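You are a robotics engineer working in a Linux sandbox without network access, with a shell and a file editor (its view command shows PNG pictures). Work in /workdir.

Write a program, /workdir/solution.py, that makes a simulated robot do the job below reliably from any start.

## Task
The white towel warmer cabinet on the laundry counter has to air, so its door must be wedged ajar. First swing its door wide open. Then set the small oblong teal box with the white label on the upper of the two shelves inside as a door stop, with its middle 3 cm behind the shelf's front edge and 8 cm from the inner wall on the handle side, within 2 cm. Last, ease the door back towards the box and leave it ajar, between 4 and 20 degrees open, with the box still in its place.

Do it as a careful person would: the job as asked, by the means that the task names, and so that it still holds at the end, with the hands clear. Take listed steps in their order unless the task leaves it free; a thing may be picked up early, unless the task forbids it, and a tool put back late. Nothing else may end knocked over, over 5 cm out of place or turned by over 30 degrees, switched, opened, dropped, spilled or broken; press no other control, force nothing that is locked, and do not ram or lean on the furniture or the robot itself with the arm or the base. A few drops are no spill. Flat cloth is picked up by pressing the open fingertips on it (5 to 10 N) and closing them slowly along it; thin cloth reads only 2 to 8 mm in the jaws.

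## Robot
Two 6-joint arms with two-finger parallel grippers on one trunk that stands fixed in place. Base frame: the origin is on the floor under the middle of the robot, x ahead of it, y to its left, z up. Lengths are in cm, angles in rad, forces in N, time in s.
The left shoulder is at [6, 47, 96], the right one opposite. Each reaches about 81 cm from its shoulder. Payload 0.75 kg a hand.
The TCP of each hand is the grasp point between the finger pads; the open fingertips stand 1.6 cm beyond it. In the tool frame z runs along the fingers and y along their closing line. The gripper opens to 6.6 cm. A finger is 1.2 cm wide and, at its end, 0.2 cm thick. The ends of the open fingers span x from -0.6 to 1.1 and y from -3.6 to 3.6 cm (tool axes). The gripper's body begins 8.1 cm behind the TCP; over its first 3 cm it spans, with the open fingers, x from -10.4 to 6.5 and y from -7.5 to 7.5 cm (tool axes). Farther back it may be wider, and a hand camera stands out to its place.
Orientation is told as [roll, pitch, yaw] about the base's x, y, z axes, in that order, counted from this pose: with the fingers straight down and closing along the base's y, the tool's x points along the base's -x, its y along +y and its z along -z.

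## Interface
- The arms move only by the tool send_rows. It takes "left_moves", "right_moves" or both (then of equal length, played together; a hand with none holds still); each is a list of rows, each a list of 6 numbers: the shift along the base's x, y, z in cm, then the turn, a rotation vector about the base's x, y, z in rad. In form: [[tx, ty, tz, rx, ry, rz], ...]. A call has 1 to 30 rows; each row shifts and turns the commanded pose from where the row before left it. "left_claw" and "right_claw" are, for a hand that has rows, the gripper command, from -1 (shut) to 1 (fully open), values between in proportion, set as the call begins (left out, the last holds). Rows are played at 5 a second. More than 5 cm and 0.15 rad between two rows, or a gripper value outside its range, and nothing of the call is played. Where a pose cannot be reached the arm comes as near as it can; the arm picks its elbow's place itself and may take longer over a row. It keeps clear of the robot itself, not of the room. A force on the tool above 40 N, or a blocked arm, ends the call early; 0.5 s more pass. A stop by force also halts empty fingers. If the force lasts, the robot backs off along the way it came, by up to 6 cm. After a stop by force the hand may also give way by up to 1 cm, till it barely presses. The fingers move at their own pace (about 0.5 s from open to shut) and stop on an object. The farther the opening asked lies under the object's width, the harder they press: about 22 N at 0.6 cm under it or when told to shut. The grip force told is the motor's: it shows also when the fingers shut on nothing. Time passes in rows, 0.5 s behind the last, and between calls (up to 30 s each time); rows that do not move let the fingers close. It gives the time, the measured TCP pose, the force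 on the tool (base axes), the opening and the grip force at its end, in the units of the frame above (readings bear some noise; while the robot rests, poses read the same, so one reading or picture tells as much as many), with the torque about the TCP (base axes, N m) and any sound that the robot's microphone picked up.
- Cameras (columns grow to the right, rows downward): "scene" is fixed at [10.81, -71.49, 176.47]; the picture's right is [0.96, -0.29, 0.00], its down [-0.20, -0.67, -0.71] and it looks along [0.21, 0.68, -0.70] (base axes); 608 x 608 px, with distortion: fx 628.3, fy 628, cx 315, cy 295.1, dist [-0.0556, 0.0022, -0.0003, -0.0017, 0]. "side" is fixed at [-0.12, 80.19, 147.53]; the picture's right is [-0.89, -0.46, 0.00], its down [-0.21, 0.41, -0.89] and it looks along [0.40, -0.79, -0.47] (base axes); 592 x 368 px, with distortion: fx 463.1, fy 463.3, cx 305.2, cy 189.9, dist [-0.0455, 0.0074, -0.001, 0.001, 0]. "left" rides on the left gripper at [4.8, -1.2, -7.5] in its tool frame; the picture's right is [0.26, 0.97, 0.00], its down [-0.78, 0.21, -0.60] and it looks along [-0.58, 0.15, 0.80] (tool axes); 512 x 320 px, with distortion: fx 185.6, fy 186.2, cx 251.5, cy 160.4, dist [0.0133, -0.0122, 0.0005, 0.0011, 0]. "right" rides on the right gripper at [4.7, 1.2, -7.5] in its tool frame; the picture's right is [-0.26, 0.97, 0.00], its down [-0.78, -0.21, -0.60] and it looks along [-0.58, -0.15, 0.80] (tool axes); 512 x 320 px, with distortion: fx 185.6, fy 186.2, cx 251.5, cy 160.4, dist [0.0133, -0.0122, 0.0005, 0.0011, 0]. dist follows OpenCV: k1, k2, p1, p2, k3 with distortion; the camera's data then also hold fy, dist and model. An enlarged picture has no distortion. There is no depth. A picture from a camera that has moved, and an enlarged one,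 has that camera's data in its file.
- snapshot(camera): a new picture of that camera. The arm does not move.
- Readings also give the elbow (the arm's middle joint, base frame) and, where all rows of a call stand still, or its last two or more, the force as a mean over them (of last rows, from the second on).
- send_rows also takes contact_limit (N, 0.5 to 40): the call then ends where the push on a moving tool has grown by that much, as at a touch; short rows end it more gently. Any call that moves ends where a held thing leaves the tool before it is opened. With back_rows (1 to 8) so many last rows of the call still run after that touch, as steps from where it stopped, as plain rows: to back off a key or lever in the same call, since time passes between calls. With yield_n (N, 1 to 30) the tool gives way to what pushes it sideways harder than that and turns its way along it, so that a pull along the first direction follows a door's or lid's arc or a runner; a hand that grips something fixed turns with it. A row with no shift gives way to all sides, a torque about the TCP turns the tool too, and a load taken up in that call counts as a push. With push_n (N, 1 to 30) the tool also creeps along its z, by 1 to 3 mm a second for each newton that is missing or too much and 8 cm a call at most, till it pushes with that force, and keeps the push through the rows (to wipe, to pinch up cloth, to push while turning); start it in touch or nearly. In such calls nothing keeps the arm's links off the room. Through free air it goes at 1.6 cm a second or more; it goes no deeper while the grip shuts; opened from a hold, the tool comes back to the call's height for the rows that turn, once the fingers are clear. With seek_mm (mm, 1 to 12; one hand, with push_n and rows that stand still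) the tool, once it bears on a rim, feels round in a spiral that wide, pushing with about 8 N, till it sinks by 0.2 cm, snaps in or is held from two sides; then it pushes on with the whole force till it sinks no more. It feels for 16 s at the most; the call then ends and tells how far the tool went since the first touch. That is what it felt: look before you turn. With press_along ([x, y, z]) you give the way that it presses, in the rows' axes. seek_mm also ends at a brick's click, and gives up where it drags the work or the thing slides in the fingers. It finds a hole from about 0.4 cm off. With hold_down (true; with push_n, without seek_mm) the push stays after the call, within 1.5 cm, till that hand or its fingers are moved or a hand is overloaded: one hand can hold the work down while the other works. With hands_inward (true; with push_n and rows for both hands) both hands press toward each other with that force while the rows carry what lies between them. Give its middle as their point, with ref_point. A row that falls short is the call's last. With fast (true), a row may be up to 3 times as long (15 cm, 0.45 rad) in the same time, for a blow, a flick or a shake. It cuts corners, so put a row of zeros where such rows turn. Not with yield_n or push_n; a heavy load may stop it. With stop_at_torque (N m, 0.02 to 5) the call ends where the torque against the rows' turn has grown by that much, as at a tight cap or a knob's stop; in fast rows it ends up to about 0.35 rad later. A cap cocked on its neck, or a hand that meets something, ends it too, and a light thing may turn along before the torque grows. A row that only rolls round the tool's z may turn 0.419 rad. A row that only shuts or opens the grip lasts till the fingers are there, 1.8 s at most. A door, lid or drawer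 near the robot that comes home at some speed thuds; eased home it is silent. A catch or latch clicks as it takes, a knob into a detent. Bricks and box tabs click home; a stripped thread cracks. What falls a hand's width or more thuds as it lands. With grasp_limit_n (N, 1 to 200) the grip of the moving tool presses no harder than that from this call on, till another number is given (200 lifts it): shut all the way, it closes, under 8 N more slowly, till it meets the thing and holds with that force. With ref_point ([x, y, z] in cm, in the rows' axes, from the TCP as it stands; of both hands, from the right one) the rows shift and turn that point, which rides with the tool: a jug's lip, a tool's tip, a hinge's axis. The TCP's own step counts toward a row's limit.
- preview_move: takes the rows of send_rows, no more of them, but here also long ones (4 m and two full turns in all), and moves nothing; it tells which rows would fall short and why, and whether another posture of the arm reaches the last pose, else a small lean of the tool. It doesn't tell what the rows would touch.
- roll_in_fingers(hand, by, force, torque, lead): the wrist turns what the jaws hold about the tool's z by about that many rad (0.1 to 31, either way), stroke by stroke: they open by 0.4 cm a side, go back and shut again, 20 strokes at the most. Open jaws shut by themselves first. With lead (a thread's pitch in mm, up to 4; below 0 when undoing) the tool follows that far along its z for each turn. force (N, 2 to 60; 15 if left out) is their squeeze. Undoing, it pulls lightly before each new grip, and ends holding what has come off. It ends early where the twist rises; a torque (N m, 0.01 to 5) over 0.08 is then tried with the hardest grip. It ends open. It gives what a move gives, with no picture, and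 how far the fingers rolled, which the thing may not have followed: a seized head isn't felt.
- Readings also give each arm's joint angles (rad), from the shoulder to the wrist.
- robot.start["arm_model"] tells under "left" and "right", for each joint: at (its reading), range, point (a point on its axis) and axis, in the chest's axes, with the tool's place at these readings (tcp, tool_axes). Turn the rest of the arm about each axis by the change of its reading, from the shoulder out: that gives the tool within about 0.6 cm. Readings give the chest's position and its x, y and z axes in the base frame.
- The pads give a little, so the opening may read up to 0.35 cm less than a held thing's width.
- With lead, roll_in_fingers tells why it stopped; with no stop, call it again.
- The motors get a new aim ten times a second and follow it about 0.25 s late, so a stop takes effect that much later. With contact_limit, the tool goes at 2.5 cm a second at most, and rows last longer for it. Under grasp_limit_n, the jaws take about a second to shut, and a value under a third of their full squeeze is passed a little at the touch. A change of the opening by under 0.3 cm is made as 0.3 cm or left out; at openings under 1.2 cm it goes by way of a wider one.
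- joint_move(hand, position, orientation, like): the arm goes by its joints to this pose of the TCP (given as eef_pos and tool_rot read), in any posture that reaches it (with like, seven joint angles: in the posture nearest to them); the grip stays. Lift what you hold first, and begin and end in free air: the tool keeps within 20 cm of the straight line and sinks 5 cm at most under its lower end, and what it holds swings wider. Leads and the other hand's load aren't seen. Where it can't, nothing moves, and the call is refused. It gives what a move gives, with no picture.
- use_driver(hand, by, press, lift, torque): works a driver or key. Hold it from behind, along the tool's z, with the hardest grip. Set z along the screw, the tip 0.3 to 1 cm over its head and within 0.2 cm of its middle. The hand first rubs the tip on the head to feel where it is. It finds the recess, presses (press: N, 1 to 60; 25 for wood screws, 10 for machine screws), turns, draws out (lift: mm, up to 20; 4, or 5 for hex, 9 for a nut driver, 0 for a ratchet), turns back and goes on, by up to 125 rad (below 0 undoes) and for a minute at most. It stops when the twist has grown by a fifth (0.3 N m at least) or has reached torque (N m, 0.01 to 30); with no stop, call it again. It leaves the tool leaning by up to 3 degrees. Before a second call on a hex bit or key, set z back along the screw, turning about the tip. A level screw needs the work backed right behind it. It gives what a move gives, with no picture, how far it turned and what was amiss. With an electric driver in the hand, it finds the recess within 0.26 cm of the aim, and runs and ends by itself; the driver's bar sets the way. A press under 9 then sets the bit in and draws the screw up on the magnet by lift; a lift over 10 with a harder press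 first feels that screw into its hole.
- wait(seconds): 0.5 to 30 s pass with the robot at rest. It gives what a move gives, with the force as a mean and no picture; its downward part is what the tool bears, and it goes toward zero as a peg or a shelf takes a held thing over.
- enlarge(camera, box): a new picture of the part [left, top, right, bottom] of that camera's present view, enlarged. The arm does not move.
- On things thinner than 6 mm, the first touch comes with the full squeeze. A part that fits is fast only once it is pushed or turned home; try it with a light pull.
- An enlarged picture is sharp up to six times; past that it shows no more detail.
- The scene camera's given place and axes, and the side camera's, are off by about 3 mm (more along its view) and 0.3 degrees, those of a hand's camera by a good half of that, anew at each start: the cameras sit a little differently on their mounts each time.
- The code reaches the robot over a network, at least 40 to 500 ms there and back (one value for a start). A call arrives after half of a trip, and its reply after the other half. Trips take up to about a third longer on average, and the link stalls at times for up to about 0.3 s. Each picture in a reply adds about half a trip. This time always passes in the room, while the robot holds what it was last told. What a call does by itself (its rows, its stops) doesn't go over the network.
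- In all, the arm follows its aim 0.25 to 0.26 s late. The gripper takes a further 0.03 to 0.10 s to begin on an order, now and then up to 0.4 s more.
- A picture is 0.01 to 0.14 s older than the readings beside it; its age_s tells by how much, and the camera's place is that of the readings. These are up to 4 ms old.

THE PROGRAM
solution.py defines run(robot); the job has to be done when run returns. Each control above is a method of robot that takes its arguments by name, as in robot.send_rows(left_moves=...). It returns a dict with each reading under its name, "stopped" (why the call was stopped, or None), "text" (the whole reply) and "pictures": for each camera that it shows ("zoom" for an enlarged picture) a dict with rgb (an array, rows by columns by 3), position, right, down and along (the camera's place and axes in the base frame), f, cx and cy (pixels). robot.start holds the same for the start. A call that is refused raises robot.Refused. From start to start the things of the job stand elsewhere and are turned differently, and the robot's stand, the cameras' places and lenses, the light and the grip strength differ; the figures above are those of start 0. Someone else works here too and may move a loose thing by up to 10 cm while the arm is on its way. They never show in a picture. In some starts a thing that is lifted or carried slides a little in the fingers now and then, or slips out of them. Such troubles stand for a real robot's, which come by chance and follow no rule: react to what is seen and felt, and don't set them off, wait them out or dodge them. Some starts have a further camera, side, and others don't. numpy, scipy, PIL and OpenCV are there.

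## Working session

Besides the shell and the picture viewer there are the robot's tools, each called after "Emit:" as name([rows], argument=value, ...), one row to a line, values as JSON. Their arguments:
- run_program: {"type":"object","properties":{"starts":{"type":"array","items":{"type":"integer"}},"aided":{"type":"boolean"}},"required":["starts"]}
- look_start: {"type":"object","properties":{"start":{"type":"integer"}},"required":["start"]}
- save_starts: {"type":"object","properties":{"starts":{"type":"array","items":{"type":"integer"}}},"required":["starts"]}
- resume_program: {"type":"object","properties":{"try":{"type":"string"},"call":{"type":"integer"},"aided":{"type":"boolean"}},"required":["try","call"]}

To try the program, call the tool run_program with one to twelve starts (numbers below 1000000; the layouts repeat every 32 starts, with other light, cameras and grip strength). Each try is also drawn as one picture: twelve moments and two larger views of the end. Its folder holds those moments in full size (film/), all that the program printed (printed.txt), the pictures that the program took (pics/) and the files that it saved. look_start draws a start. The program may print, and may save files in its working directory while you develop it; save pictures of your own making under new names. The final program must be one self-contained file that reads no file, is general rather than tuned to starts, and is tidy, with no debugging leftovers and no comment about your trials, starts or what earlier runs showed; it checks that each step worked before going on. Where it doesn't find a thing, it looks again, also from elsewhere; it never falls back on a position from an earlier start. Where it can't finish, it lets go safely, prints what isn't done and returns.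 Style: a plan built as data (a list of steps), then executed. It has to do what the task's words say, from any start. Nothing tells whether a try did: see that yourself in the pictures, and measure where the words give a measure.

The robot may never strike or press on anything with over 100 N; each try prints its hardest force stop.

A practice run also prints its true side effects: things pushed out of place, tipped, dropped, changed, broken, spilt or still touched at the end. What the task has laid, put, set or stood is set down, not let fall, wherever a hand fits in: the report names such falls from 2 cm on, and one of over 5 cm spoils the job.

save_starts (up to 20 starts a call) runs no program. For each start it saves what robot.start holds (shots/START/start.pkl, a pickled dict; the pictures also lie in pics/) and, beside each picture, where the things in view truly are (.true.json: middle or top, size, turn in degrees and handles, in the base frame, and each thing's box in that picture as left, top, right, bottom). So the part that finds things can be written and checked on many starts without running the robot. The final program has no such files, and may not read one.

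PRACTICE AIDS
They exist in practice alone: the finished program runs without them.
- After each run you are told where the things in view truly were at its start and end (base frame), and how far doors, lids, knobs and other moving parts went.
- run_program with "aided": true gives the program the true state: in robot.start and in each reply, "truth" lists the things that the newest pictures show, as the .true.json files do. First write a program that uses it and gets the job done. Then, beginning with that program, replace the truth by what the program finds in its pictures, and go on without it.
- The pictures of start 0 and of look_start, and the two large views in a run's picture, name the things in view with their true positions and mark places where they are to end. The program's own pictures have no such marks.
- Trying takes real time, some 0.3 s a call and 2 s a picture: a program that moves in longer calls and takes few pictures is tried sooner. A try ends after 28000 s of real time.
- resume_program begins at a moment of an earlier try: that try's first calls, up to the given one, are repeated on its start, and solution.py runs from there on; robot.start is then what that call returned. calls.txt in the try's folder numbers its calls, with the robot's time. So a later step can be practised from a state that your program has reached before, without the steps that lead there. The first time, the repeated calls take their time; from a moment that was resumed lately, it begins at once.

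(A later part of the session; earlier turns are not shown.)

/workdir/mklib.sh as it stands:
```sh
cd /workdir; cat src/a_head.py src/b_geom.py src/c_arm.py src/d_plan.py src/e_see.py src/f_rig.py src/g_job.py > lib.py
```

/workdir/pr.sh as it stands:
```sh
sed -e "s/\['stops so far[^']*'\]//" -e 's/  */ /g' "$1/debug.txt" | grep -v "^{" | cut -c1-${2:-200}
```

```bash
cd /workdir; cat src/g_job.py src/x_drop.py
```

```text
# ---------------------------------------------------------------- the steps

class Job:
    """What is known of the things, and the steps. Each step tells whether it was seen to work."""

    def __init__(self, robot):
        self.rig = Rig(robot)
        self.arms, self.rng = self.rig.arms, self.rig.rng
        self.cabinet, self.angle = None, 0.0
        self.box, self.hand, self.grasp, self.marks = None, None, None, None
        self.tolerance = 1.2

    def blocks(self, counter=CLUTTER):
        return room_blocks(self.cabinet, (BODY, counter)) + door_blocks(self.cabinet, self.angle)

    def screens(self):
        """What may hide the box from a camera."""
        return room_blocks(self.cabinet, (*CASING, SILL)) + door_blocks(self.cabinet, self.angle)[:1]

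    def look(self, hand):
        """A view from the hand. The cabinet in it tells where the hand truly is."""
        arm, tool, view = self.arms[hand], self.rig.tool(hand), self.rig.view(hand)
        seen, merit = fit_tool(view, tool, self.cabinet, self.angle, 0.55 if arm.sightings else 1.1, self.rng)
        if merit > 50:
            arm.calibrate(self.rig.joints(hand), seen, min(merit / 100, 1.2))
            view.frame = self.rig.tool(hand) @ inv(tool) @ view.frame
        return view

    def look_at_door(self, expected, *hand_views):
        """Sees how far the door is open; tells whether the pictures show it plainly."""
        self.angle, lead = fit_door([*self.rig.fixed_views(), *hand_views], self.cabinet, expected)
        return lead > DOOR_LEAD

    def get_clear(self, hand, keep_off, distance):
        """Folds the arm away if it is nearer than the distance to the blocks in keep_off."""
        arm, q, other = self.arms[hand], self.rig.joints(hand), OTHER[hand]
        if arm.gaps(q, JAW_OPEN, keep_off, False).min() > distance:
            return True
        blocks = self.blocks() + self.arms[other].blocks(self.rig.joints(other))
        return self.rig.travel(hand, plan_rest(arm, q, blocks, keep_off), self.blocks())

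    def make_way(self, hand, tools, goal=None):
        """Gets the other arm clear of these poses of the hand, and of the door's sweep to a goal."""
        arm = self.arms[hand]
        busy = [block for q in arm.solve(np.array(tools))[0] for block in arm.blocks(q)]
        if goal is not None:
            busy += [block for a in np.linspace(self.angle, goal, 14) for block in door_blocks(self.cabinet, a)]
        return self.get_clear(OTHER[hand], busy, 5)

    def find_cabinet(self):
        """Finds the cabinet and trims the fixed cameras to it; else draws the hands in for a new look."""
        views = self.rig.fixed_views()
        place, merit, lead = search_cabinet(views, self.rng)
        if merit < SURE or lead < 25:
            place, merit, lead = search_cabinet(views + [self.rig.view(hand) for hand in HANDS], self.rng)
        if merit < SURE or lead < 25:
            for hand, arm in self.arms.items():
                self.rig.follow(hand, [arm.links(self.rig.joints(hand) + (0, -0.15, 0.1, 0, 0, 0))[2]], 1.5)
            return False
        self.cabinet = on_floor(place)
        for camera, view in zip(self.rig.trims, views):
            own = climb(cabinet_judge([view]), place, (0.7, 0.7, 0.5, 0.7 * DEG), (1.7, 1.2), self.rng)[0]
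            self.rig.trims[camera] = self.cabinet @ inv(on_floor(own))
        return True

    def take_handle(self, hand, target):
        """Comes up to the handle, looking on the way, and grips it."""
        rig = self.rig
        rig.grip(hand, JAW_OPEN)
        stations = np.array([backed(target, d) for d in (18, 12, 7)])
        stations = stations[rate(self.arms[hand], stations, JAW_OPEN, self.blocks())[0] > 0]
        if not len(stations) or not rig.travel(hand, stations[0], self.blocks()):
            return False
        for station in [*stations[1:], backed(target, 3.5)]:
            self.look(hand)
            if not rig.follow(hand, [station], 1.5):
                return False
        return (rig.follow(hand, [target], 1.0) and rig.settle(hand, target)
                and 0.4 < rig.grip(hand, 0.0) < 1.8)

    def pull_door(self, limit):
        """Pulls the door by its handle towards an angle, as far as one grasp allows."""
        rig, start = self.rig, self.angle
        angles = np.linspace(start, limit, int((limit - start) / (5 * DEG)) + 2)
        plans = plan_pull(self.arms, self.cabinet, angles, room_blocks(self.cabinet, (BODY, CLUTTER)))
        reach = max(range(1, len(angles)), key=lambda k: min(plans[k][0], GOOD - 0.2) + 0.4 * angles[k])
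        margin, hand, grasp = plans[reach]
        way = door_frame(self.cabinet, angles[:reach + 1]) @ grasp
        if margin < SAFE or not self.make_way(hand, [backed(way[0], 15), *way[::3]], angles[reach]):
            return
        expected = start
        if self.take_handle(hand, way[0]):
            grasp = inv(door_frame(self.cabinet, start)) @ rig.tool(hand)
            handle = inv(grasp) @ np.r_[HANDLE, 1]
            for end, step in ((min(start + 8 * DEG, angles[reach]), 0.5), (angles[reach], 1.2)):
                grasp = inv(door_frame(self.cabinet, expected)) @ rig.tool(hand)
                went = rig.follow(hand, door_frame(self.cabinet, np.linspace(expected, end, 9)[1:]) @ grasp, step)
                x, y = (inv(self.cabinet) @ rig.tool(hand) @ handle)[:2]
                expected = wrap(np.arctan2(HANDLE[1], HANDLE[0]) - np.arctan2(y, x))
                if not went or rig.opening(hand) < 0.4:
                    break
        rig.grip(hand, JAW_OPEN)
        if box_distance(rig.tool(hand)[:3, 3], *door_blocks(self.cabinet, expected)[1]) < 4:
            rig.draw_back(hand, 7)
        self.look_at_door(expected)

    def push_door(self, goal):
        """Pushes the door with the shut fingers towards an angle, as far as one hand reaches."""
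        rig, start, opening_it = self.rig, self.angle, goal > self.angle
        margin, hand, style, end = plan_push(self.arms, self.cabinet, start, goal,
                                             room_blocks(self.cabinet, (BODY, CLUTTER)))
        onward = 1 if opening_it else -1

        def way(*angles):
            return [push_poses(self.arms[hand], self.cabinet, a, style[None], opening_it)[0] for a in angles]

        waiting, felt = start - onward * LEAD_IN, end - onward * 3 * DEG
        if margin < SAFE / 2 or not self.make_way(hand, way(*np.linspace(waiting, end, 6)), end):
            return
        rig.grip(hand, 0.0)
        if not rig.travel(hand, *way(waiting), self.blocks()):
            self.look_at_door(start)
            return
        went = rig.follow(hand, way(*np.linspace(waiting, felt, 20)[1:]), 0.9)
        sweep = np.linspace(waiting, end + onward * LEAD_IN, 120)
        felt = sweep[np.argmin([apart(rig.tool(hand), tool) for tool in way(*sweep)])]
        self.look_at_door(max(felt, start) if opening_it else min(felt, start))
        rest = np.clip(onward * (end - self.angle), 0, 8 * DEG) * onward
        if went and end == goal and rig.follow(hand, way(*np.linspace(felt, felt + rest, 4)[1:]), 0.6):
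            felt, self.angle = felt + rest, self.angle + rest
        rig.follow(hand, shifted(way(*np.linspace(felt, felt - onward * LEAD_IN, 4)[1:]), (0, 0, 1.5)), 1.2)
        self.look_at_door(self.angle)

    def unlatch(self):
        if self.angle < 30 * DEG:
            self.pull_door(60 * DEG)
        return self.angle > 22 * DEG

    def is_wide(self):
        return self.angle > WIDE - 4 * DEG

    def swing_wide(self):
        if not self.is_wide():
            self.push_door(WIDE)
        return self.is_wide()

    def look_from(self, lookout):
        """A hand's view from a lookout, or None if no hand gets there."""
        margin, hand, tool = plan_look(self.arms, self.cabinet, lookout, self.blocks())
        if margin < 0 or not self.make_way(hand, [tool]) or not self.rig.travel(hand, tool, self.blocks()):
            return None
        self.rig.grip(hand, JAW_OPEN)
        return self.look(hand)

    def check_open(self):
        view = self.look_from(SHELF_LOOKOUT)
        return view is not None and self.look_at_door(self.angle, view) and self.is_wide()

    def find_box(self):
        """Looks with the fixed cameras, then with a hand from one place after another."""
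        for lookout in [None] + BOX_LOOKOUTS:
            views = [self.look_from(lookout)] if lookout else []
            if None not in views:
                views += self.rig.fixed_views()
                self.angle = fit_door(views, self.cabinet, self.angle)[0]
                self.box, merit = search_box(views, self.cabinet, self.screens(), self.rng)
                if merit > SURE:
                    return True
        return False

    def track_box(self, view, doubt):
        """Looks whether the box still is about where it was, and places it better."""
        box = sight_box(view, self.box, doubt * DEG, self.screens(), self.rng)
        if box is not None:
            self.box = box
        return box is not None

    def come_round_box(self, hand, grasp):
        """Brings the open fingers round the box, looking before each move."""
        rig = self.rig
        entry = next(d for d in np.arange(3, 9, 0.25)
                     if box_distance(apply(grasp, (0.25, 0, 1.6 - d)), np.eye(4), BOX) > 1.5)
        for distance, doubt in ((entry + 3, 2), (entry, 1), (entry, 0.4), (entry, 0.4), (entry, 0.4)):
            if not self.track_box(self.look(hand), doubt):
                return False
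            off = change(grasp, inv(self.box) @ backed(rig.tool(hand), -entry))
            if (np.abs(off) < (1.2, 0.25, 1.2, 4 * DEG, 4 * DEG, 4 * DEG)).all():
                break
            if not rig.follow(hand, [backed(self.box @ grasp, distance)], 1.0):
                return False
        return all(rig.follow(hand, [backed(self.box @ grasp, distance)], 0.6) for distance in (entry / 2, 0))

    def view_of_load(self):
        """A view from the hand that holds the box, placed in the tool's frame."""
        view = self.rig.view(self.hand)
        view.frame = inv(self.rig.tool(self.hand)) @ view.frame
        return view

    def hold(self, hand, grasp):
        """Notes which hand has the box, if any, and how."""
        self.hand, self.grasp = hand, grasp
        for arm in self.arms.values():
            arm.load = [(*apply(inv(grasp), (x, 0, 0)), 3.6) for x in (-3, 0, 3)] if arm.hand == hand else []

    def check_grasp(self):
        """Feels and looks whether the hand still has the box, and how it lies between the fingers."""
        view = self.view_of_load()
        if abs(self.rig.opening(self.hand) - BOX_SIZE[1]) > 0.9:
            self.hold(None, None)
            return False
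        grasp, merit = fit_grasp(view, self.marks, self.grasp, 4.0, 40 * DEG, self.rng)
        if merit > GLIMPSED:
            self.hold(self.hand, grasp)
        return merit > GLIMPSED

    def pick_box(self):
        rig = self.rig
        margin, hand, self.box, grasp = plan_pick(self.arms, self.cabinet, self.angle, self.box)
        stations = np.array([backed(self.box @ grasp, d) for d in (14, 11, 9)])
        blocks = self.blocks(COUNTER) + [(self.box, BOX)]
        if margin < SAFE / 2 or not self.make_way(hand, [stations[0], self.box @ grasp]):
            return False
        rig.grip(hand, JAW_OPEN)
        station = stations[np.argmax(np.minimum(rate(self.arms[hand], stations, JAW_OPEN, blocks)[0], 2))]
        if not rig.travel(hand, station, blocks):
            return False
        if self.come_round_box(hand, grasp) and abs(rig.grip(hand, 0.0) - BOX_SIZE[1]) < 0.6:
            return self.lift_box(hand)
        rig.grip(hand, JAW_OPEN)
        rig.follow(hand, [station], 1.2)
        return False

    def lift_box(self, hand):
        """Learns how the gripped box looks and lifts it; puts it back if it then hangs by its edge."""
        tool = self.rig.tool(hand)
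        self.hold(hand, squared(inv(self.box) @ tool))
        view = self.view_of_load()
        outline_marks = box_marks(apply(self.grasp, view.frame[:3, 3]))
        self.hold(hand, fit_grasp(view, outline_marks, self.grasp, 1.5, DEG, self.rng)[0])
        self.marks = learn_marks(view, inv(self.grasp))
        self.rig.follow(hand, [shifted(tool, shift) for shift in way_out(self.cabinet, self.box)], 1.0)
        seen = self.check_grasp()
        if seen and box_distance(self.grasp[:3, 3], np.eye(4), BOX) < -1.1:
            return True
        if seen:
            self.set_down(self.box[None])
        self.put_away()
        return False

    def set_down(self, boxes):
        """Sets the held box down in the best of the poses, lets go and draws the hand back."""
        rig, hand, planned = self.rig, self.hand, self.grasp
        (margin,), (box,) = plan_set_down(self.arms[hand], self.cabinet, self.angle, planned[None], boxes)
        *near, far = way_out(self.cabinet, box)
        outside = shifted(box, far) @ planned

        def still_fit():
            return self.check_grasp() and (apart(planned, self.grasp) < 1.0 or rate_handling(
                self.arms[hand], self.cabinet, self.angle, box, self.grasp[None])[0] > 0)

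        def reach(shift):
            target = shifted(box, shift) @ self.grasp
            went = rig.follow(hand, [target], 1.0) or apart(rig.tool(hand), target) < 1.5
            return still_fit() and went and rig.settle(hand, shifted(box, shift) @ self.grasp, 0.5)

        if margin < SAFE / 2 or not self.make_way(hand, [box @ planned, outside]):
            return False
        went = rig.travel(hand, outside, self.blocks(COUNTER), 2.0)
        if not (still_fit() and went and rig.settle(hand, shifted(box, far) @ self.grasp, 0.6)):
            return False
        if not all(reach(shift) for shift in [*near, (0, 0, 0.9)]):
            rig.follow(hand, [shifted(rig.tool(hand), (0, 0, 1.5)), outside], 1.0)
            return False
        rig.settle(hand, shifted(box, (0, 0, -0.3)) @ self.grasp, 0.45, 2)
        self.let_go()
        return True

    def let_go(self):
        hand, self.box = self.hand, self.rig.tool(self.hand) @ inv(self.grasp)
        self.hold(None, None)
        self.rig.grip(hand, JAW_OPEN)
        self.rig.draw_back(hand, 9)

    def put_away(self):
        """Frees the hand of the box without letting it fall: on the counter by sight, or else by feel."""
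        if self.hand and self.check_grasp():
            self.set_down(resting_poses(self.cabinet, COUNTER_PLACES))
        if self.hand:
            self.rig.send(self.hand, np.tile([0, 0, -1.0, 0, 0, 0], (30, 1)), contact_limit=20)
            self.let_go()

    def place_box(self):
        """Sets the box on the shelf; if this grasp won't do for that, lays it down for a new one."""
        placed = self.set_down(resting_poses(self.cabinet, [BOX_GOAL]))
        self.put_away()
        return placed

    def keep_open(self):
        return self.unlatch() and self.swing_wide()

    def box_in_place(self, view, doubt, tolerance):
        if view is None or not self.track_box(view, doubt):
            return False
        seen = inv(self.cabinet) @ self.box
        off = seen[:3, 3] - BOX_GOAL
        return np.linalg.norm(off[:2]) < tolerance and abs(off[2]) < tolerance and abs(seen[0, 0]) > 0.85

    def check_box(self):
        """Measures the box's place; once it has been set anew, more of what the task allows will do."""
        placed = self.box_in_place(self.look_from(SHELF_LOOKOUT), 2, self.tolerance)
        self.tolerance = 1.6
        return placed

    def is_ajar(self):
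        return abs(self.angle - AJAR) < 5 * DEG

    def ease_door(self):
        self.look_at_door(self.angle)
        for _ in range(2):
            if self.is_ajar():
                break
            move = self.push_door if self.angle > AJAR else self.pull_door
            move(AJAR)
        return self.is_ajar()

    def check_gap(self):
        """Looks in past the door's edge: the door has to be ajar and the box still in its place."""
        view = self.look_from(GAP_LOOKOUT)
        return (view is not None and self.look_at_door(self.angle, view) and self.is_ajar()
                and self.box_in_place(view, 0.3, 2.0))

    def clear_hands(self):
        """Takes the hands away from the cabinet and looks at the door once more."""
        for hand in HANDS:
            if not self.get_clear(hand, [(self.cabinet, BODY)] + door_blocks(self.cabinet, self.angle), 10):
                return False
        self.look_at_door(self.angle)
        return self.is_ajar()

    def give_up(self):
        self.put_away()
        if self.cabinet is not None:
            self.clear_hands()


# ---------------------------------------------------------------- the plan

# A step that fails sends the plan back to the step whose act is named under back, until its tries are spent.
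Step = namedtuple("Step", "name act tries back")

PLAN = [
    Step("find the cabinet", Job.find_cabinet, 3, Job.find_cabinet),
    Step("pull the door open by its handle", Job.unlatch, 4, Job.unlatch),
    Step("swing the door wide open", Job.swing_wide, 5, Job.unlatch),
    Step("look into the open cabinet", Job.check_open, 4, Job.unlatch),
    Step("find the box", Job.find_box, 2, Job.find_box),
    Step("pick up the box", Job.pick_box, 8, Job.find_box),
    Step("set the box on the upper shelf", Job.place_box, 6, Job.find_box),
    Step("have the door wide open", Job.keep_open, 4, Job.keep_open),
    Step("check the box's place", Job.check_box, 4, Job.find_box),
    Step("ease the door back until it is ajar", Job.ease_door, 3, Job.ease_door),
    Step("check the door and the box through the gap", Job.check_gap, 2, Job.keep_open),
    Step("clear the hands", Job.clear_hands, 3, Job.ease_door),
]


def attempt(robot, act, job):
    """Whether the act worked; one with a call that the robot refuses has not."""
    try:
        return bool(act(job))
    except robot.Refused as refusal:
        print("refused:", refusal)
        return False


def run(robot):
    job, acts = Job(robot), [step.act for step in PLAN]
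    index, failures = 0, [0] * len(PLAN)
    while index < len(PLAN):
        step = PLAN[index]
        worked = attempt(robot, step.act, job)
        print("done:" if worked else "did not work:", step.name)
        failures[index] += not worked
        if failures[index] == step.tries:
            attempt(robot, Job.give_up, job)
            print("NOT DONE:", "; ".join(step.name for step in PLAN[index:]))
            return
        index = index + 1 if worked else acts.index(step.back)
def hook(spy,J):
    import os
    rnd=np.random.default_rng(int.from_bytes(os.urandom(4),'big'))
    state=dict(left=3,at=None,on=False)
    sd=Job.set_down;fo=Rig.follow
    def set_down(s,boxes):
        state['on']=state['left']>0 and boxes[0][2,3]>100
        state['at']=rnd.uniform(*DROP_RANGE)
        try: return sd(s,boxes)
        finally: state['on']=False
    def follow(s,hand,tools,step):
        j=J[0]
        if state['on'] and j.hand==hand:
            at=state['at'];part=None
            if len(tools)>5 and at<1: part=tools[:max(int(at*len(tools)),1)]
            elif len(tools)==1 and at>=1 and apart(s.tool(hand),tools[0])>8: part=[line(s.tool(hand),tools[0],21)[int((at-1)*20)]]
            if part is not None:
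                fo(s,hand,part,step);state['on']=False;state['left']-=1
                print('DROP at %.2f'%at,apply(inv(j.cabinet),(s.tool(hand)@inv(j.grasp))[:3,3]).round(1))
                s.grip(hand,JAW_OPEN);s.grip(hand,0.0);return False
        return fo(s,hand,tools,step)
    Job.set_down=set_down;Rig.follow=follow
DROP_RANGE=(0.3,2.0)
```

```bash
cd /workdir; cat src/e_see.py
```

```text
# ---------------------------------------------------------------- seeing

EDGE_BINS, SCALES = 8, (1.2, 1.7, 2.5, 4, 6, 9, 14)
EDGE, PLAIN, BUSY, RED, DARK, TEAL, WHITE = -1, *range(EDGE_BINS, EDGE_BINS + 6)

# Levels of evidence, and the least lead of the door's best angle over all others.
GLIMPSED, SEEN, SURE = 15, 25, 70
DOOR_LEAD = 12

# Corners (x, y from the pad, z) of two convex pieces that cover a finger in its own camera.
FINGER_HULLS = ([(x, y, 1.7) for x in (-0.6, 1.1) for y in (-0.05, 0.3)] + [
    (x, y, -4.3) for x, y in ((-2.6, -0.05), (2.2, -0.05), (2.2, 2.6), (-2.6, 2.6))],
    [(x, y, z) for x in (-2.6, 2.6) for y in (-0.05, 4.2) for z in (-3.4, -6.0)])


def blur(image, sigma):
    return cv2.GaussianBlur(image, (0, 0), sigma)


def ramp(values, low, high):
    return np.clip((values - low) / (high - low), 0, 1)


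class View:
    """A picture with maps of its cues; what the robot hides in it counts for nothing."""

    def __init__(self, picture):
        self.picture = picture
        self.frame = pose(picture["position"], np.transpose([picture[k] for k in ("right", "down", "along")]))
        self.size = np.array(picture["rgb"].shape[1::-1])
        self.hidden = np.zeros(picture["rgb"].shape[:2], np.uint8)
        self.rgb = blur(picture["rgb"].astype(np.float32), 0.9)
        self.blurred = {}

    def pixels(self, points):
        """Pixels of points in the camera's axes, and which of them lie in the picture."""
        p = self.picture
        depth = np.maximum(points[..., 2], 0.1)
        x, y = points[..., 0] / depth, points[..., 1] / depth
        k1, k2, p1, p2, k3 = p.get("dist", np.zeros(5))
        r2 = np.minimum(x * x + y * y, 3.0)
        gain = 1 + r2 * (k1 + r2 * (k2 + r2 * k3))
        u = (x * gain + 2 * p1 * x * y + p2 * (r2 + 2 * x * x)) * p["f"] + p["cx"]
        v = (y * gain + 2 * p2 * x * y + p1 * (r2 + 2 * y * y)) * p.get("fy", p["f"]) + p["cy"]
        inside = (points[..., 2] > 0.5) & (u > 1) & (v > 1) & (u < self.size[0] - 2) & (v < self.size[1] - 2)
        return np.stack([u, v], -1), inside

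    def project(self, points):
        return self.pixels(apply(inv(self.frame), points))

    def read(self, image, points):
        """The image's values at the points; 0 for those outside it."""
        uv, inside = self.project(points)
        u, v = np.where(inside[:, None], uv.round(), 0).astype(int).T
        return inside * image[..., v, u]

    def hide_balls(self, middles, radii):
        seen = apply(inv(self.frame), middles)
        for (u, v), depth, radius in zip(self.pixels(seen)[0], seen[:, 2], radii):
            if depth > radius + 2 and max(abs(u), abs(v)) < 3000:
                cv2.circle(self.hidden, (int(u), int(v)), int((radius + 0.7) * self.picture["f"] / depth), 1, -1)

    def hide_fingers(self, tool, opening):
        for side, corners in itertools.product((-1, 1), FINGER_HULLS):
            points = (np.array(corners) + (0, opening / 2, 0)) * (1, side, 1)
            outline = self.project(apply(tool, points))[0].clip(-5000, 5000).astype(np.int32)
            cv2.fillConvexPoly(self.hidden, cv2.convexHull(outline), 1)
        near = cv2.dilate(self.hidden, np.ones((25, 25), np.uint8))
        black = (self.rgb.max(2) < 0.4 * np.percentile(self.rgb.max(2), 90)) & (self.teal() < 0.3)
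        self.hidden = cv2.dilate(near & black.astype(np.uint8), np.ones((7, 7), np.uint8))

    def teal(self):
        red, green, blue = np.moveaxis(self.rgb, 2, 0)
        return ramp((np.minimum(green, 1.15 * blue) - red) / (green + 25), -0.02, 0.14)

    @cached_property
    def cues(self):
        """Maps of the edges, one for each direction, and of the kinds of surface."""
        logs = np.log(self.rgb + 70)
        colour = np.dstack([logs.mean(2), 2 * (logs[..., 0] - logs[..., 1]), 1.7 * (logs[..., 1] - logs[..., 2])])
        gx, gy = (cv2.Sobel(blur(colour, 0.6), cv2.CV_32F, *d) / 8 for d in ((1, 0), (0, 1)))
        along, across = (gx * gx - gy * gy).sum(2), 2 * (gx * gy).sum(2)
        strength, normal = np.sqrt(np.hypot(along, across)), np.arctan2(across, along) / 2
        rows, columns = np.indices(strength.shape, np.float32)
        crest = np.all([strength >= cv2.remap(strength, columns + s * np.cos(normal), rows + s * np.sin(normal),
                                              cv2.INTER_LINEAR) for s in (-1, 1)], 0)
        grain = 1.6 * np.percentile(strength, 30)
        edge = crest * (0.7 * ramp(strength, grain, grain + 0.009) + 0.3 * ramp(strength, grain, 0.05))
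        cues = [edge * ramp(np.cos(2 * normal - 2 * np.pi * b / EDGE_BINS), 0.4, 0.92) for b in range(EDGE_BINS)]
        red, green, blue = np.moveaxis(self.rgb, 2, 0)
        bright = self.rgb.mean(2) / np.percentile(self.rgb.mean(2), 90)
        detail = np.abs(logs.mean(2) - cv2.medianBlur(logs.mean(2), 5)) + 1.5 * strength
        bluish = blur(np.log((blue + 8) / np.sqrt((red + 8) * (green + 8))), 1.0)
        white = ramp(bluish - np.percentile(bluish[bright > 0.6], 30), 0.03, 0.1) * ramp(bright, 0.35, 0.6)
        cues += [ramp(bright, 0.35, 0.6) - 1 - ramp(blur(edge, 1.5), 0, 0.2), ramp(blur(detail, 1.0), 0.015, 0.07),
                 ramp(red / (np.maximum(green, blue) + 10), 1.5, 2.0) * ramp(blue / (green + 5), 0.55, 0.75),
                 1 - ramp(bright, 0.4, 0.75), self.teal(), white * (1 - self.teal())]
        usual = [0] * EDGE_BINS + [-0.4, 0.2, 0.1, 0.5, 0.4, 0.45]
        return [((cue - u) * (self.hidden == 0)).astype(np.float32) for cue, u in zip(cues, usual)]

    def maps(self, scale):
        """All cues blurred to a scale in pixels, one under the other."""
        scale = min(SCALES, key=lambda s: abs(np.log(s / scale)))
        if scale not in self.blurred:
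            lines = [np.minimum(blur(c, scale) * scale * 2.5, 1) for c in self.cues[:EDGE_BINS]]
            lines = [m - 0.8 * cv2.blur(m, (int(6 * scale) + 15,) * 2) for m in lines]
            self.blurred[scale] = np.vstack(lines + [blur(c, 0.8 * scale) for c in self.cues[EDGE_BINS:]])
        return self.blurred[scale]

    def tint(self, points):
        """How teal or red the picture is round each of the points."""
        maps = self.maps(6).reshape(-1, *self.hidden.shape)
        return self.read(np.maximum(maps[TEAL] + 0.3, maps[RED]), points).clip(0)

    def traced(self, frame, marks):
        """The share of the edge marks, as far as the picture could show them, that lies on edges."""
        points, onward = apply(frame, marks[:, :3]), apply(frame, marks[:, :3] + marks[:, 3:6])
        lengths = np.linalg.norm(self.project(onward)[0] - self.project(points)[0], axis=1)
        lengths *= self.read(self.hidden == 0, points)
        edges = self.maps(1.7).reshape(-1, *self.hidden.shape)[:EDGE_BINS].max(0)
        return lengths @ (self.read(edges, points) > 0.25) / max(lengths.sum(), 60)

    def evidence(self, frames, marks, middle, scale):
        """How well the marks fit at each of the frames, which all lie near the frame middle."""
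        if not len(marks):
            return np.zeros(len(frames))
        points, ways, cues, weights = marks[:, :3], marks[:, 3:6], marks[:, 6], marks[:, 7]
        places = self.project(apply(middle, points))[0]
        way = self.project(apply(middle, points + ways))[0] - places
        bins = np.round(np.arctan2(way[:, 0], -way[:, 1]) / np.pi * EDGE_BINS) % EDGE_BINS
        edges = cues == EDGE
        weights = weights.copy()
        weights[edges] /= crowding(places[edges], way[edges], max(scale, 1))
        uv, inside = self.pixels(apply((inv(self.frame) @ frames).astype(np.float32), points).astype(np.float32))
        uv[..., 1] += np.where(edges, bins, cues) * self.size[1]
        uv[~inside] = -10
        return cv2.remap(self.maps(scale), uv.astype(np.float32), None, cv2.INTER_LINEAR) @ weights


def crowding(places, ways, scale):
    """For each edge mark, how many such marks lie on the same stretch of a line in the picture."""
    places, ways = (np.ascontiguousarray(a, np.float32).view(np.complex64) for a in (places, ways))
    lengths = np.abs(ways) + 1e-6
    apart = (places.T - places) * np.conj(ways) / lengths
    near = (1 - np.abs(apart.real) / np.maximum(lengths, 2)).clip(0) * (1 - np.abs(apart.imag) / (2.5 * scale)).clip(0)
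    return near.sum(1)


def dots(points, cue, weight, way=(0, 0, 0)):
    """Marks: rows of a point, the step to the next on an edge, the cue expected there and a weight."""
    points = np.reshape(points, (-1, 3))
    count = len(points)
    return np.column_stack([points, np.broadcast_to(way, points.shape), np.full(count, cue), np.full(count, weight)])


def stroke(a, b, cue=EDGE, weight=1.0, pitch=1.5):
    a, b = np.array(a, float), np.array(b, float)
    count = max(int(np.linalg.norm(b - a) / pitch), 1)
    return dots(a + np.outer((np.arange(count) + 0.5) / count, b - a), cue, weight, (b - a) / count)


def patch(low, high, eye, weights, pitch=4.0):
    """Marks over a flat rectangle for each cue in weights; a slanting view counts for less."""
    points = options(*(np.linspace(a, b, int((b - a) / pitch) + 1 + (b > a)) for a, b in zip(low, high))).T
    sight = points - eye
    slant = np.abs(sight[:, np.argmin(np.subtract(high, low))]) / np.linalg.norm(sight, axis=1)
    return np.vstack([dots(points, cue, weight * slant) for cue, weight in weights.items()])


def outline(corners, rounding, eye, crease=0.3, pitch=1.5):
    """Edge marks of a block with rounded edges as it is seen from the eye."""
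    inner = np.array(corners, float) + [[rounding], [-rounding]]
    marks = [np.zeros((0, 8))]
    for axis, sides in itertools.product(range(3), itertools.product((0, 1), repeat=2)):
        others = [a for a in range(3) if a != axis]
        ends, outward = inner.copy(), np.zeros((2, 3))
        ends[:, others] = inner[sides, others]
        outward[(0, 1), others] = 2 * np.array(sides) - 1
        facing = outward @ (eye - ends[0]) > rounding
        if facing.all() and crease:
            marks.append(stroke(*(ends + 0.7 * rounding * outward.sum(0)), weight=crease, pitch=pitch))
        elif facing.any() and not facing.all():
            rim = np.cross(eye - ends[0], np.eye(3)[axis])
            rim *= np.sign(rim @ outward[~facing][0]) / np.linalg.norm(rim)
            marks.append(stroke(*(ends + rounding * rim), pitch=pitch))
    return np.vstack(marks)


def unshaded(marks, eye, blocks, shrink=0.35):
    """The marks that none of the blocks hides from the eye; all in the marks' frame."""
    keep = np.ones(len(marks), bool)
    for frame, corners in blocks:
        start, end = apply(inv(frame), eye), apply(inv(frame), marks[:, :3])
        limits = np.array(corners, float) + [[shrink], [-shrink]]
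        shares = (limits[:, None] - start) / (end - start + 1e-9)
        keep &= np.maximum(shares.min(0).max(1), 0) >= np.minimum(shares.max(0).min(1), 1)
    return marks[keep]


def cabinet_blocks(angle):
    return [(np.eye(4), c) for c in (BODY, PLINTH, WALLS[0])] + [(door_frame(np.eye(4), angle), DOOR)]


def body_marks(eye, angle):
    """What the cabinet's body shows to an eye in its frame."""
    front = BODY[0][0]
    marks = [outline(BODY, 0.8, eye), outline(PLINTH, 0.4, eye) * ([1] * 7 + [0.7]),
             patch((1.2, -36.2, 83.7), (1.2, -35.4, 85.1), eye, {RED: 3.0}, 0.7),
             patch((5, BODY[0][1], 89), (28, BODY[0][1], 113), eye, {PLAIN: 0.7, WHITE: 1.2}),
             patch((5, -40, BODY[1][2]), (28, -2, BODY[1][2]), eye, {WHITE: 0.6}),
             patch((-16, -54, COUNTER_Z), (24, 0, COUNTER_Z), eye, {WHITE: -0.6}, 5),
             patch((front, -35, 92), (front, -7, 109), eye, {DARK: 1.2})]
    for (y0, z0), (y1, z1) in (MOUTH, RIM):
        marks += [stroke((front, y0 + 1, z), (front, y1 - 1, z)) for z in (z0, z1)]
        marks += [stroke((front, y, z0 + 1), (front, y, z1 - 1)) for y in (y0, y1)]
    marks += [stroke((SHELF_FRONT, -38, z), (SHELF_FRONT, -3.6, z), weight=0.7) for z in (SHELF_Z, SHELF_Z - 1.2)]
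    marks = np.vstack(marks)
    blocks = cabinet_blocks(angle)
    inner = (marks[:, 0] == SHELF_FRONT) & (eye[0] < 0)
    return np.vstack([unshaded(marks[~inner], eye, blocks), unshaded(marks[inner], eye, blocks[1:])])


def door_marks(eye, angle):
    """What the door shows, in the door's frame, to an eye in the cabinet's frame."""
    back = inv(door_frame(np.eye(4), angle))
    eye = apply(back, eye)
    sweep = np.linspace(0, np.pi, 21)
    bow = np.stack([HANDLE[0] * np.sin(sweep) ** 0.55, 0 * sweep + HANDLE[1], HANDLE[2] + 5 * np.cos(sweep)], 1)
    rosettes = [(-0.2, HANDLE[1] + 0.7 * np.cos(a), HANDLE[2] + z + 0.7 * np.sin(a))
                for z in (-5, 5) for a in np.arange(6) * np.pi / 3]
    marks = [outline(DOOR, 0.8, eye), dots(np.nan_to_num(bow), BUSY, 1.3), dots(rosettes, BUSY, 1.0),
             stroke((0, -17.5, 111.1), (0, -11, 111.1), BUSY, 1.0, 1.0),
             patch((0, -33, 89), (0, -2, 108), eye, {PLAIN: 1.0, WHITE: 1.2}),
             patch((DOOR[1][0], -40, 89), (DOOR[1][0], -2, 113), eye, {PLAIN: 0.7, WHITE: 0.9})]
    marks += [stroke((0, HANDLE[1] + y, 92), (0, HANDLE[1] + y, 110), PLAIN, 0.4) for y in (-2.2, 2.6)]
    return unshaded(np.vstack(marks), eye, [(back @ frame, corners) for frame, corners in cabinet_blocks(angle)])


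def climb(judge, start, spread, scales, rng, count=300):
    """The parameters near start with the most evidence, sought from coarse scales to fine ones.

    judge(parameters, middle, scale) gives the evidence; spread is how far each may be off.
    """
    start, spread = np.array(start, float), np.array(spread, float)
    middle, cloud = start, np.diag(spread ** 2) * 1.5
    for scale in scales:
        for _ in range(4):
            tries = np.vstack([middle, rng.multivariate_normal(middle, cloud, count)])
            cost = (((tries - start) / np.maximum(spread, 1e-9)) ** 2).sum(1)
            merit = judge(tries, middle, scale) - 0.7 * cost
            best = tries[np.argsort(-merit)[:count // 10]]
            cloud = 0.25 * cloud + 0.9 * (best - middle).T @ (best - middle) / len(best)
            middle = best.mean(0)
    return middle, float(judge(middle[None], middle, scales[-1])[0])


def cabinet_evidence(view, frames, angles, middle, angle, scale):
    eye = apply(inv(middle), view.frame[:3, 3])
    return (view.evidence(frames, body_marks(eye, angle), middle, scale)
            + view.evidence(door_frame(frames, angles), door_marks(eye, angle), door_frame(middle, angle), scale))


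def on_floor(parameters):
    """Frames from rows of x, y, z and yaw."""
    return pose(parameters[..., :3], rot(2, parameters[..., 3]))


def cabinet_judge(views):
    return lambda tries, middle, scale: sum(
        cabinet_evidence(view, on_floor(tries), 0.0, on_floor(middle), 0.0, scale) for view in views)


def search_cabinet(views, rng):
    """The shut cabinet's x, y, z and yaw, the evidence for them and its lead over any other place."""
    judge, found = cabinet_judge(views), []
    cell = options(np.arange(-9, 10, 1.5), np.arange(-9, 10, 1.5), [0], np.array([-4, 0, 4]) * DEG).T
    for middle in options((52, 71), np.arange(-30, 70, 19), [0], np.arange(-24, 25, 12) * DEG).T:
        merit = judge(middle + cell, middle, 4)
        found.append((merit.max(), middle + cell[merit.argmax()]))
    fits = [climb(judge, seed, (2, 2, 0, 3 * DEG), (2.5, 1.7), rng, 120)
            for _, seed in sorted(found, key=lambda f: -f[0])[:5]]
    best, merit = max(fits, key=lambda fit: fit[1])
    rival = max([m for p, m in fits if np.linalg.norm(p[:2] - best[:2]) > 5], default=0.0)
    return best, merit, merit - rival


def fit_tool(view, tool, cabinet, angle, doubt, rng):
    """The tool's true pose as the cabinet in its camera shows it, and the evidence for that."""
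    def judge(tries, middle, scale):
        return cabinet_evidence(view, tool @ inv(moved(tool, tries)) @ cabinet, tries[:, 6],
                                tool @ inv(moved(tool, middle)) @ cabinet, middle[6], scale)

    spread = [doubt] * 3 + [3 * DEG * doubt] * 3 + [0.7 * DEG * (angle > DEG)]
    best, merit = max((climb(judge, np.r_[np.zeros(6), angle], spread, scales, rng)
                       for scales in ((9, 6, 4, 2.5, 1.7), (6, 4, 2.5, 1.7), (4, 2.5, 1.7))), key=lambda fit: fit[1])
    return moved(tool, best), merit


def fit_door(views, cabinet, expected):
    """The door's angle, and by how much its evidence stands out; the expected angle has a head start."""
    def evidence(angles):
        return np.array([sum(cabinet_evidence(view, cabinet[None], a, cabinet, a, 1.7)[0] for view in views)
                         - min(((a - expected) / (3 * DEG)) ** 2, 14) for a in angles])

    angles = np.arange(0, 106, 1.5) * DEG
    merit = evidence(angles)
    near = (angles[merit.argmax()] + np.arange(-1, 1.1, 0.5) * DEG).clip(0)
    fine = evidence(near)
    angle = near[fine.argmax()]
    return angle, fine.max() - merit[np.abs(angles - angle) > 8 * DEG].max()


def box_marks(eye):
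    """What the box shows to an eye in its frame, whichever of its sides is up."""
    half = BOX_SIZE / 2
    edges = outline((0.04 - half, half - 0.04), 0.15, eye, 0.6, 0.45)
    rim = edges[edges[:, 7] == 1]
    outward = np.cross(rim[:, 3:6], rim[:, :3] - eye)
    outward *= (np.sign((outward * rim[:, :3]).sum(1)) / np.linalg.norm(outward, axis=1))[:, None]
    marks = [edges, dots(rim[:, :3] + 0.6 * outward, TEAL, -0.6)]
    for axis in np.flatnonzero(np.abs(eye) > half):
        low, high = 0.5 - half, half - 0.5
        low[axis] = high[axis] = np.sign(eye[axis]) * half[axis]
        if axis:
            marks.append(patch(low, high, eye, {TEAL: 1.0}, 0.9))
        else:
            corners = [(low[0], y, z) for y, z in ((-2.3, -2.3), (2.3, -2.3), (2.3, 2.3), (-2.3, 2.3))]
            marks += [stroke(corners[k - 1], corners[k], RED, 0.8, 0.45) for k in range(4)]
    return np.vstack(marks)


def shown_box_marks(view, box, blocks):
    """The box's marks that none of the blocks hides from the view."""
    back = inv(box)
    eye = apply(back, view.frame[:3, 3])
    return unshaded(box_marks(eye), eye, [(back @ frame, corners) for frame, corners in blocks])


def box_evidence(views, frames, middle, scale, blocks):
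    """The evidence for the box at each of the frames, at a scale in cm; blocks are what may hide it."""
    total = 0
    for view in views:
        pixels = scale * view.picture["f"] / np.linalg.norm(view.frame[:3, 3] - middle[:3, 3])
        total = total + view.evidence(frames, shown_box_marks(view, middle, blocks), middle, pixels)
    return total


def fit_box(views, box, spread, blocks, rng, scales=(0.8, 0.5, 0.3, 0.15, 0.08), count=300):
    """The box's pose near the given one, and the evidence for it."""
    def judge(tries, middle, scale):
        return box_evidence(views, moved(box, tries), moved(box, middle), scale, blocks)

    best, merit = climb(judge, np.zeros(6), spread, scales, rng, count)
    return moved(box, best), merit


def sight_box(view, box, doubt, blocks, rng):
    """The box's pose if the view shows it near the given one, whose turn is in doubt by an angle; else None."""
    box, merit = fit_box([view], box, (1, 1, 0.5, doubt, doubt, 2.5 * doubt), blocks, rng)
    marks = shown_box_marks(view, box, blocks)
    rim = marks[(marks[:, 6] == EDGE) & (marks[:, 7] == 1)]
    return box if merit > SEEN and view.traced(box, rim) > 0.75 else None


def learn_marks(view, box):
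    """The lines that the view shows on the box's faces, as marks in its frame."""
    eye, half, points = apply(inv(box), view.frame[:3, 3]), BOX_SIZE / 2, []
    for axis in np.flatnonzero(np.abs(eye) > half):
        spans = [np.arange(-h - 0.1, h + 0.1, 0.04) for h in half]
        spans[axis] = [np.sign(eye[axis]) * half[axis]]
        points.append(options(*spans).T)
    points = np.vstack(points)
    edges = view.read(np.array(view.cues[:EDGE_BINS]), apply(box, points))
    clear = np.flatnonzero(edges.max(0) > 0.7)
    clear = clear[::len(clear) // 400 + 1]
    return dots(points[clear], edges.argmax(0)[clear], 100 / max(len(clear), 1))


def fit_grasp(view, marks, grasp, slide, swing, rng):
    """The grasp, after a slide or a swing of up to so much between the pads, and the evidence for it.

    The view's frame is given in the tool's.
    """
    def judge(tries, middle, scale):
        return view.evidence(moved(inv(grasp), tries), marks, moved(inv(grasp), middle), scale)

    steps = np.arange(-slide, slide, 0.12)
    shifts, seeds = options(steps, [0], steps, [0], [0], [0]).T, [np.zeros(6)]
    for angle in np.linspace(-swing, swing, 9):
        tries = shifts + (0, 0, 0, 0, angle, 0)
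        seeds.append(tries[judge(tries, seeds[0], 4).argmax()])
    fits = [climb(judge, seed, (0.3, 0.08, 0.3, 0, swing / 10, 0), (4, 2.5, 1.7), rng, 120) for seed in seeds]
    best, merit = max(fits, key=lambda fit: fit[1] - np.abs(fit[0]) @ (0.5, 0, 0.5, 0, 20, 0))
    return squared(inv(moved(inv(grasp), best))), merit


def search_box(views, cabinet, blocks, rng):
    """The best of the poses in which the box may rest on the counter or inside the cabinet."""
    floors = [((-25, 14), (-86, 3), COUNTER_Z), ((4, 16), (-38, -3), SHELF_Z), ((4, 16), (-38, -3), MOUTH[0][1])]
    places = apply(cabinet, np.vstack([options(np.arange(*us), np.arange(*vs), [z]).T for us, vs, z in floors]))
    tint = sum(view.tint(places + (0, 0, 3)) for view in views)
    rests = [pose((0, 0, BOX_SIZE[2] / 2), rot(2, yaw)) for yaw in np.arange(0, 180, 20) * DEG]
    rests += [pose((0, 0, BOX_SIZE[0] / 2), aim(yaw, 0)) for yaw in np.arange(0, 90, 30) * DEG]
    cell = options(*[np.arange(-3.5, 4, 0.7)] * 2, [0], [0], [0], [0]).T
    found = []
    while tint.max() > 0.05 and len(found) < 8 * len(rests):
        seed = places[tint.argmax()]
        tint[np.linalg.norm(places - seed, axis=1) < 5] = 0
        for rest in shifted(np.array(rests), seed):
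            merit = box_evidence(views, moved(rest, cell), rest, 0.5, blocks)
            found.append((merit.max(), moved(rest, cell[merit.argmax()])))
    fits = [fit_box(views, box, (1, 1, 0.3, DEG, DEG, 10 * DEG), blocks, rng, (0.4, 0.2, 0.1), 120)
            for _, box in sorted(found, key=lambda f: -f[0])[:6]]
    return max(fits, key=lambda fit: fit[1], default=(None, 0.0))
```

```bash
cd /workdir; sh mklib.sh; cp lib.py solution.py; for n in 0 1 2 3 7 8; do echo "== $n"; sh pr.sh runs/022_start$n 170 | grep -E "DROP|done|did not|NOT DONE|truth" | head -60; done
```

```text
== 0
done: find the cabinet
done: pull the door open by its handle
done: swing the door wide open
done: look into the open cabinet
done: find the box
done: pick up the box
DROP at 1.96 [ 5.7 -30.6 106.9]
did not work: set the box on the upper shelf
done: find the box
done: pick up the box
DROP at 0.37 [-16.3 -39.7 92.8]
did not work: set the box on the upper shelf
done: find the box
done: pick up the box
DROP at 0.90 [ -7.4 -32.7 103.3]
did not work: set the box on the upper shelf
done: find the box
done: pick up the box
done: set the box on the upper shelf
done: have the door wide open
done: check the box's place
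done: ease the door back until it is ajar
done: check the door and the box through the gap
done: clear the hands
== 1
done: find the cabinet
done: pull the door open by its handle
done: swing the door wide open
done: look into the open cabinet
done: find the box
did not work: pick up the box
done: find the box
done: pick up the box
DROP at 1.57 [ 0.6 -30.5 105.8]
did not work: set the box on the upper shelf
did not work: find the box
did not work: find the box
NOT DONE: find the box; pick up the box; set the box on the upper shelf; have the door wide open; check the box's place; ease the door back until it is ajar; check the do
== 2
done: find the cabinet
done: pull the door open by its handle
done: swing the door wide open
done: look into the open cabinet
done: find the box
done: pick up the box
DROP at 0.42 [-12. -41.1 93.4]
did not work: set the box on the upper shelf
done: find the box
done: pick up the box
DROP at 1.45 [ -1.5 -30.7 105.2]
did not work: set the box on the upper shelf
did not work: find the box
did not work: find the box
NOT DONE: find the box; pick up the box; set the box on the upper shelf; have the door wide open; check the box's place; ease the door back until it is ajar; check the do
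== 3
done: find the cabinet
done: pull the door open by its handle
done: swing the door wide open
done: look into the open cabinet
done: find the box
done: pick up the box
DROP at 0.59 [ -9.7 -38.1 97.4]
did not work: set the box on the upper shelf
done: find the box
done: pick up the box
DROP at 1.01 [ -6.7 -30.7 105.5]
did not work: set the box on the upper shelf
done: find the box
done: pick up the box
DROP at 0.45 [ -4.7 -30.5 93.8]
did not work: set the box on the upper shelf
done: find the box
done: pick up the box
done: set the box on the upper shelf
done: have the door wide open
done: check the box's place
done: ease the door back until it is ajar
done: check the door and the box through the gap
done: clear the hands
== 7
done: find the cabinet
done: pull the door open by its handle
done: swing the door wide open
done: look into the open cabinet
done: find the box
done: pick up the box
DROP at 1.45 [ -1.6 -30.3 107.6]
did not work: set the box on the upper shelf
did not work: find the box
did not work: find the box
NOT DONE: find the box; pick up the box; set the box on the upper shelf; have the door wide open; check the box's place; ease the door back until it is ajar; check the do
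== 8
done: find the cabinet
done: pull the door open by its handle
done: swing the door wide open
done: look into the open cabinet
done: find the box
did not work: pick up the box
done: find the box
done: pick up the box
did not work: set the box on the upper shelf
done: find the box
done: pick up the box
DROP at 1.87 [ 4.3 -30.5 107.3]
did not work: set the box on the upper shelf
done: find the box
did not work: pick up the box
done: find the box
did not work: pick up the box
done: find the box
did not work: pick up the box
done: find the box
did not work: pick up the box
done: find the box
did not work: pick up the box
done: find the box
did not work: pick up the box
done: find the box
did not work: pick up the box
NOT DONE: pick up the box; set the box on the upper shelf; have the door wide open; check the box's place; ease the door back until it is ajar; check the door and the box
```

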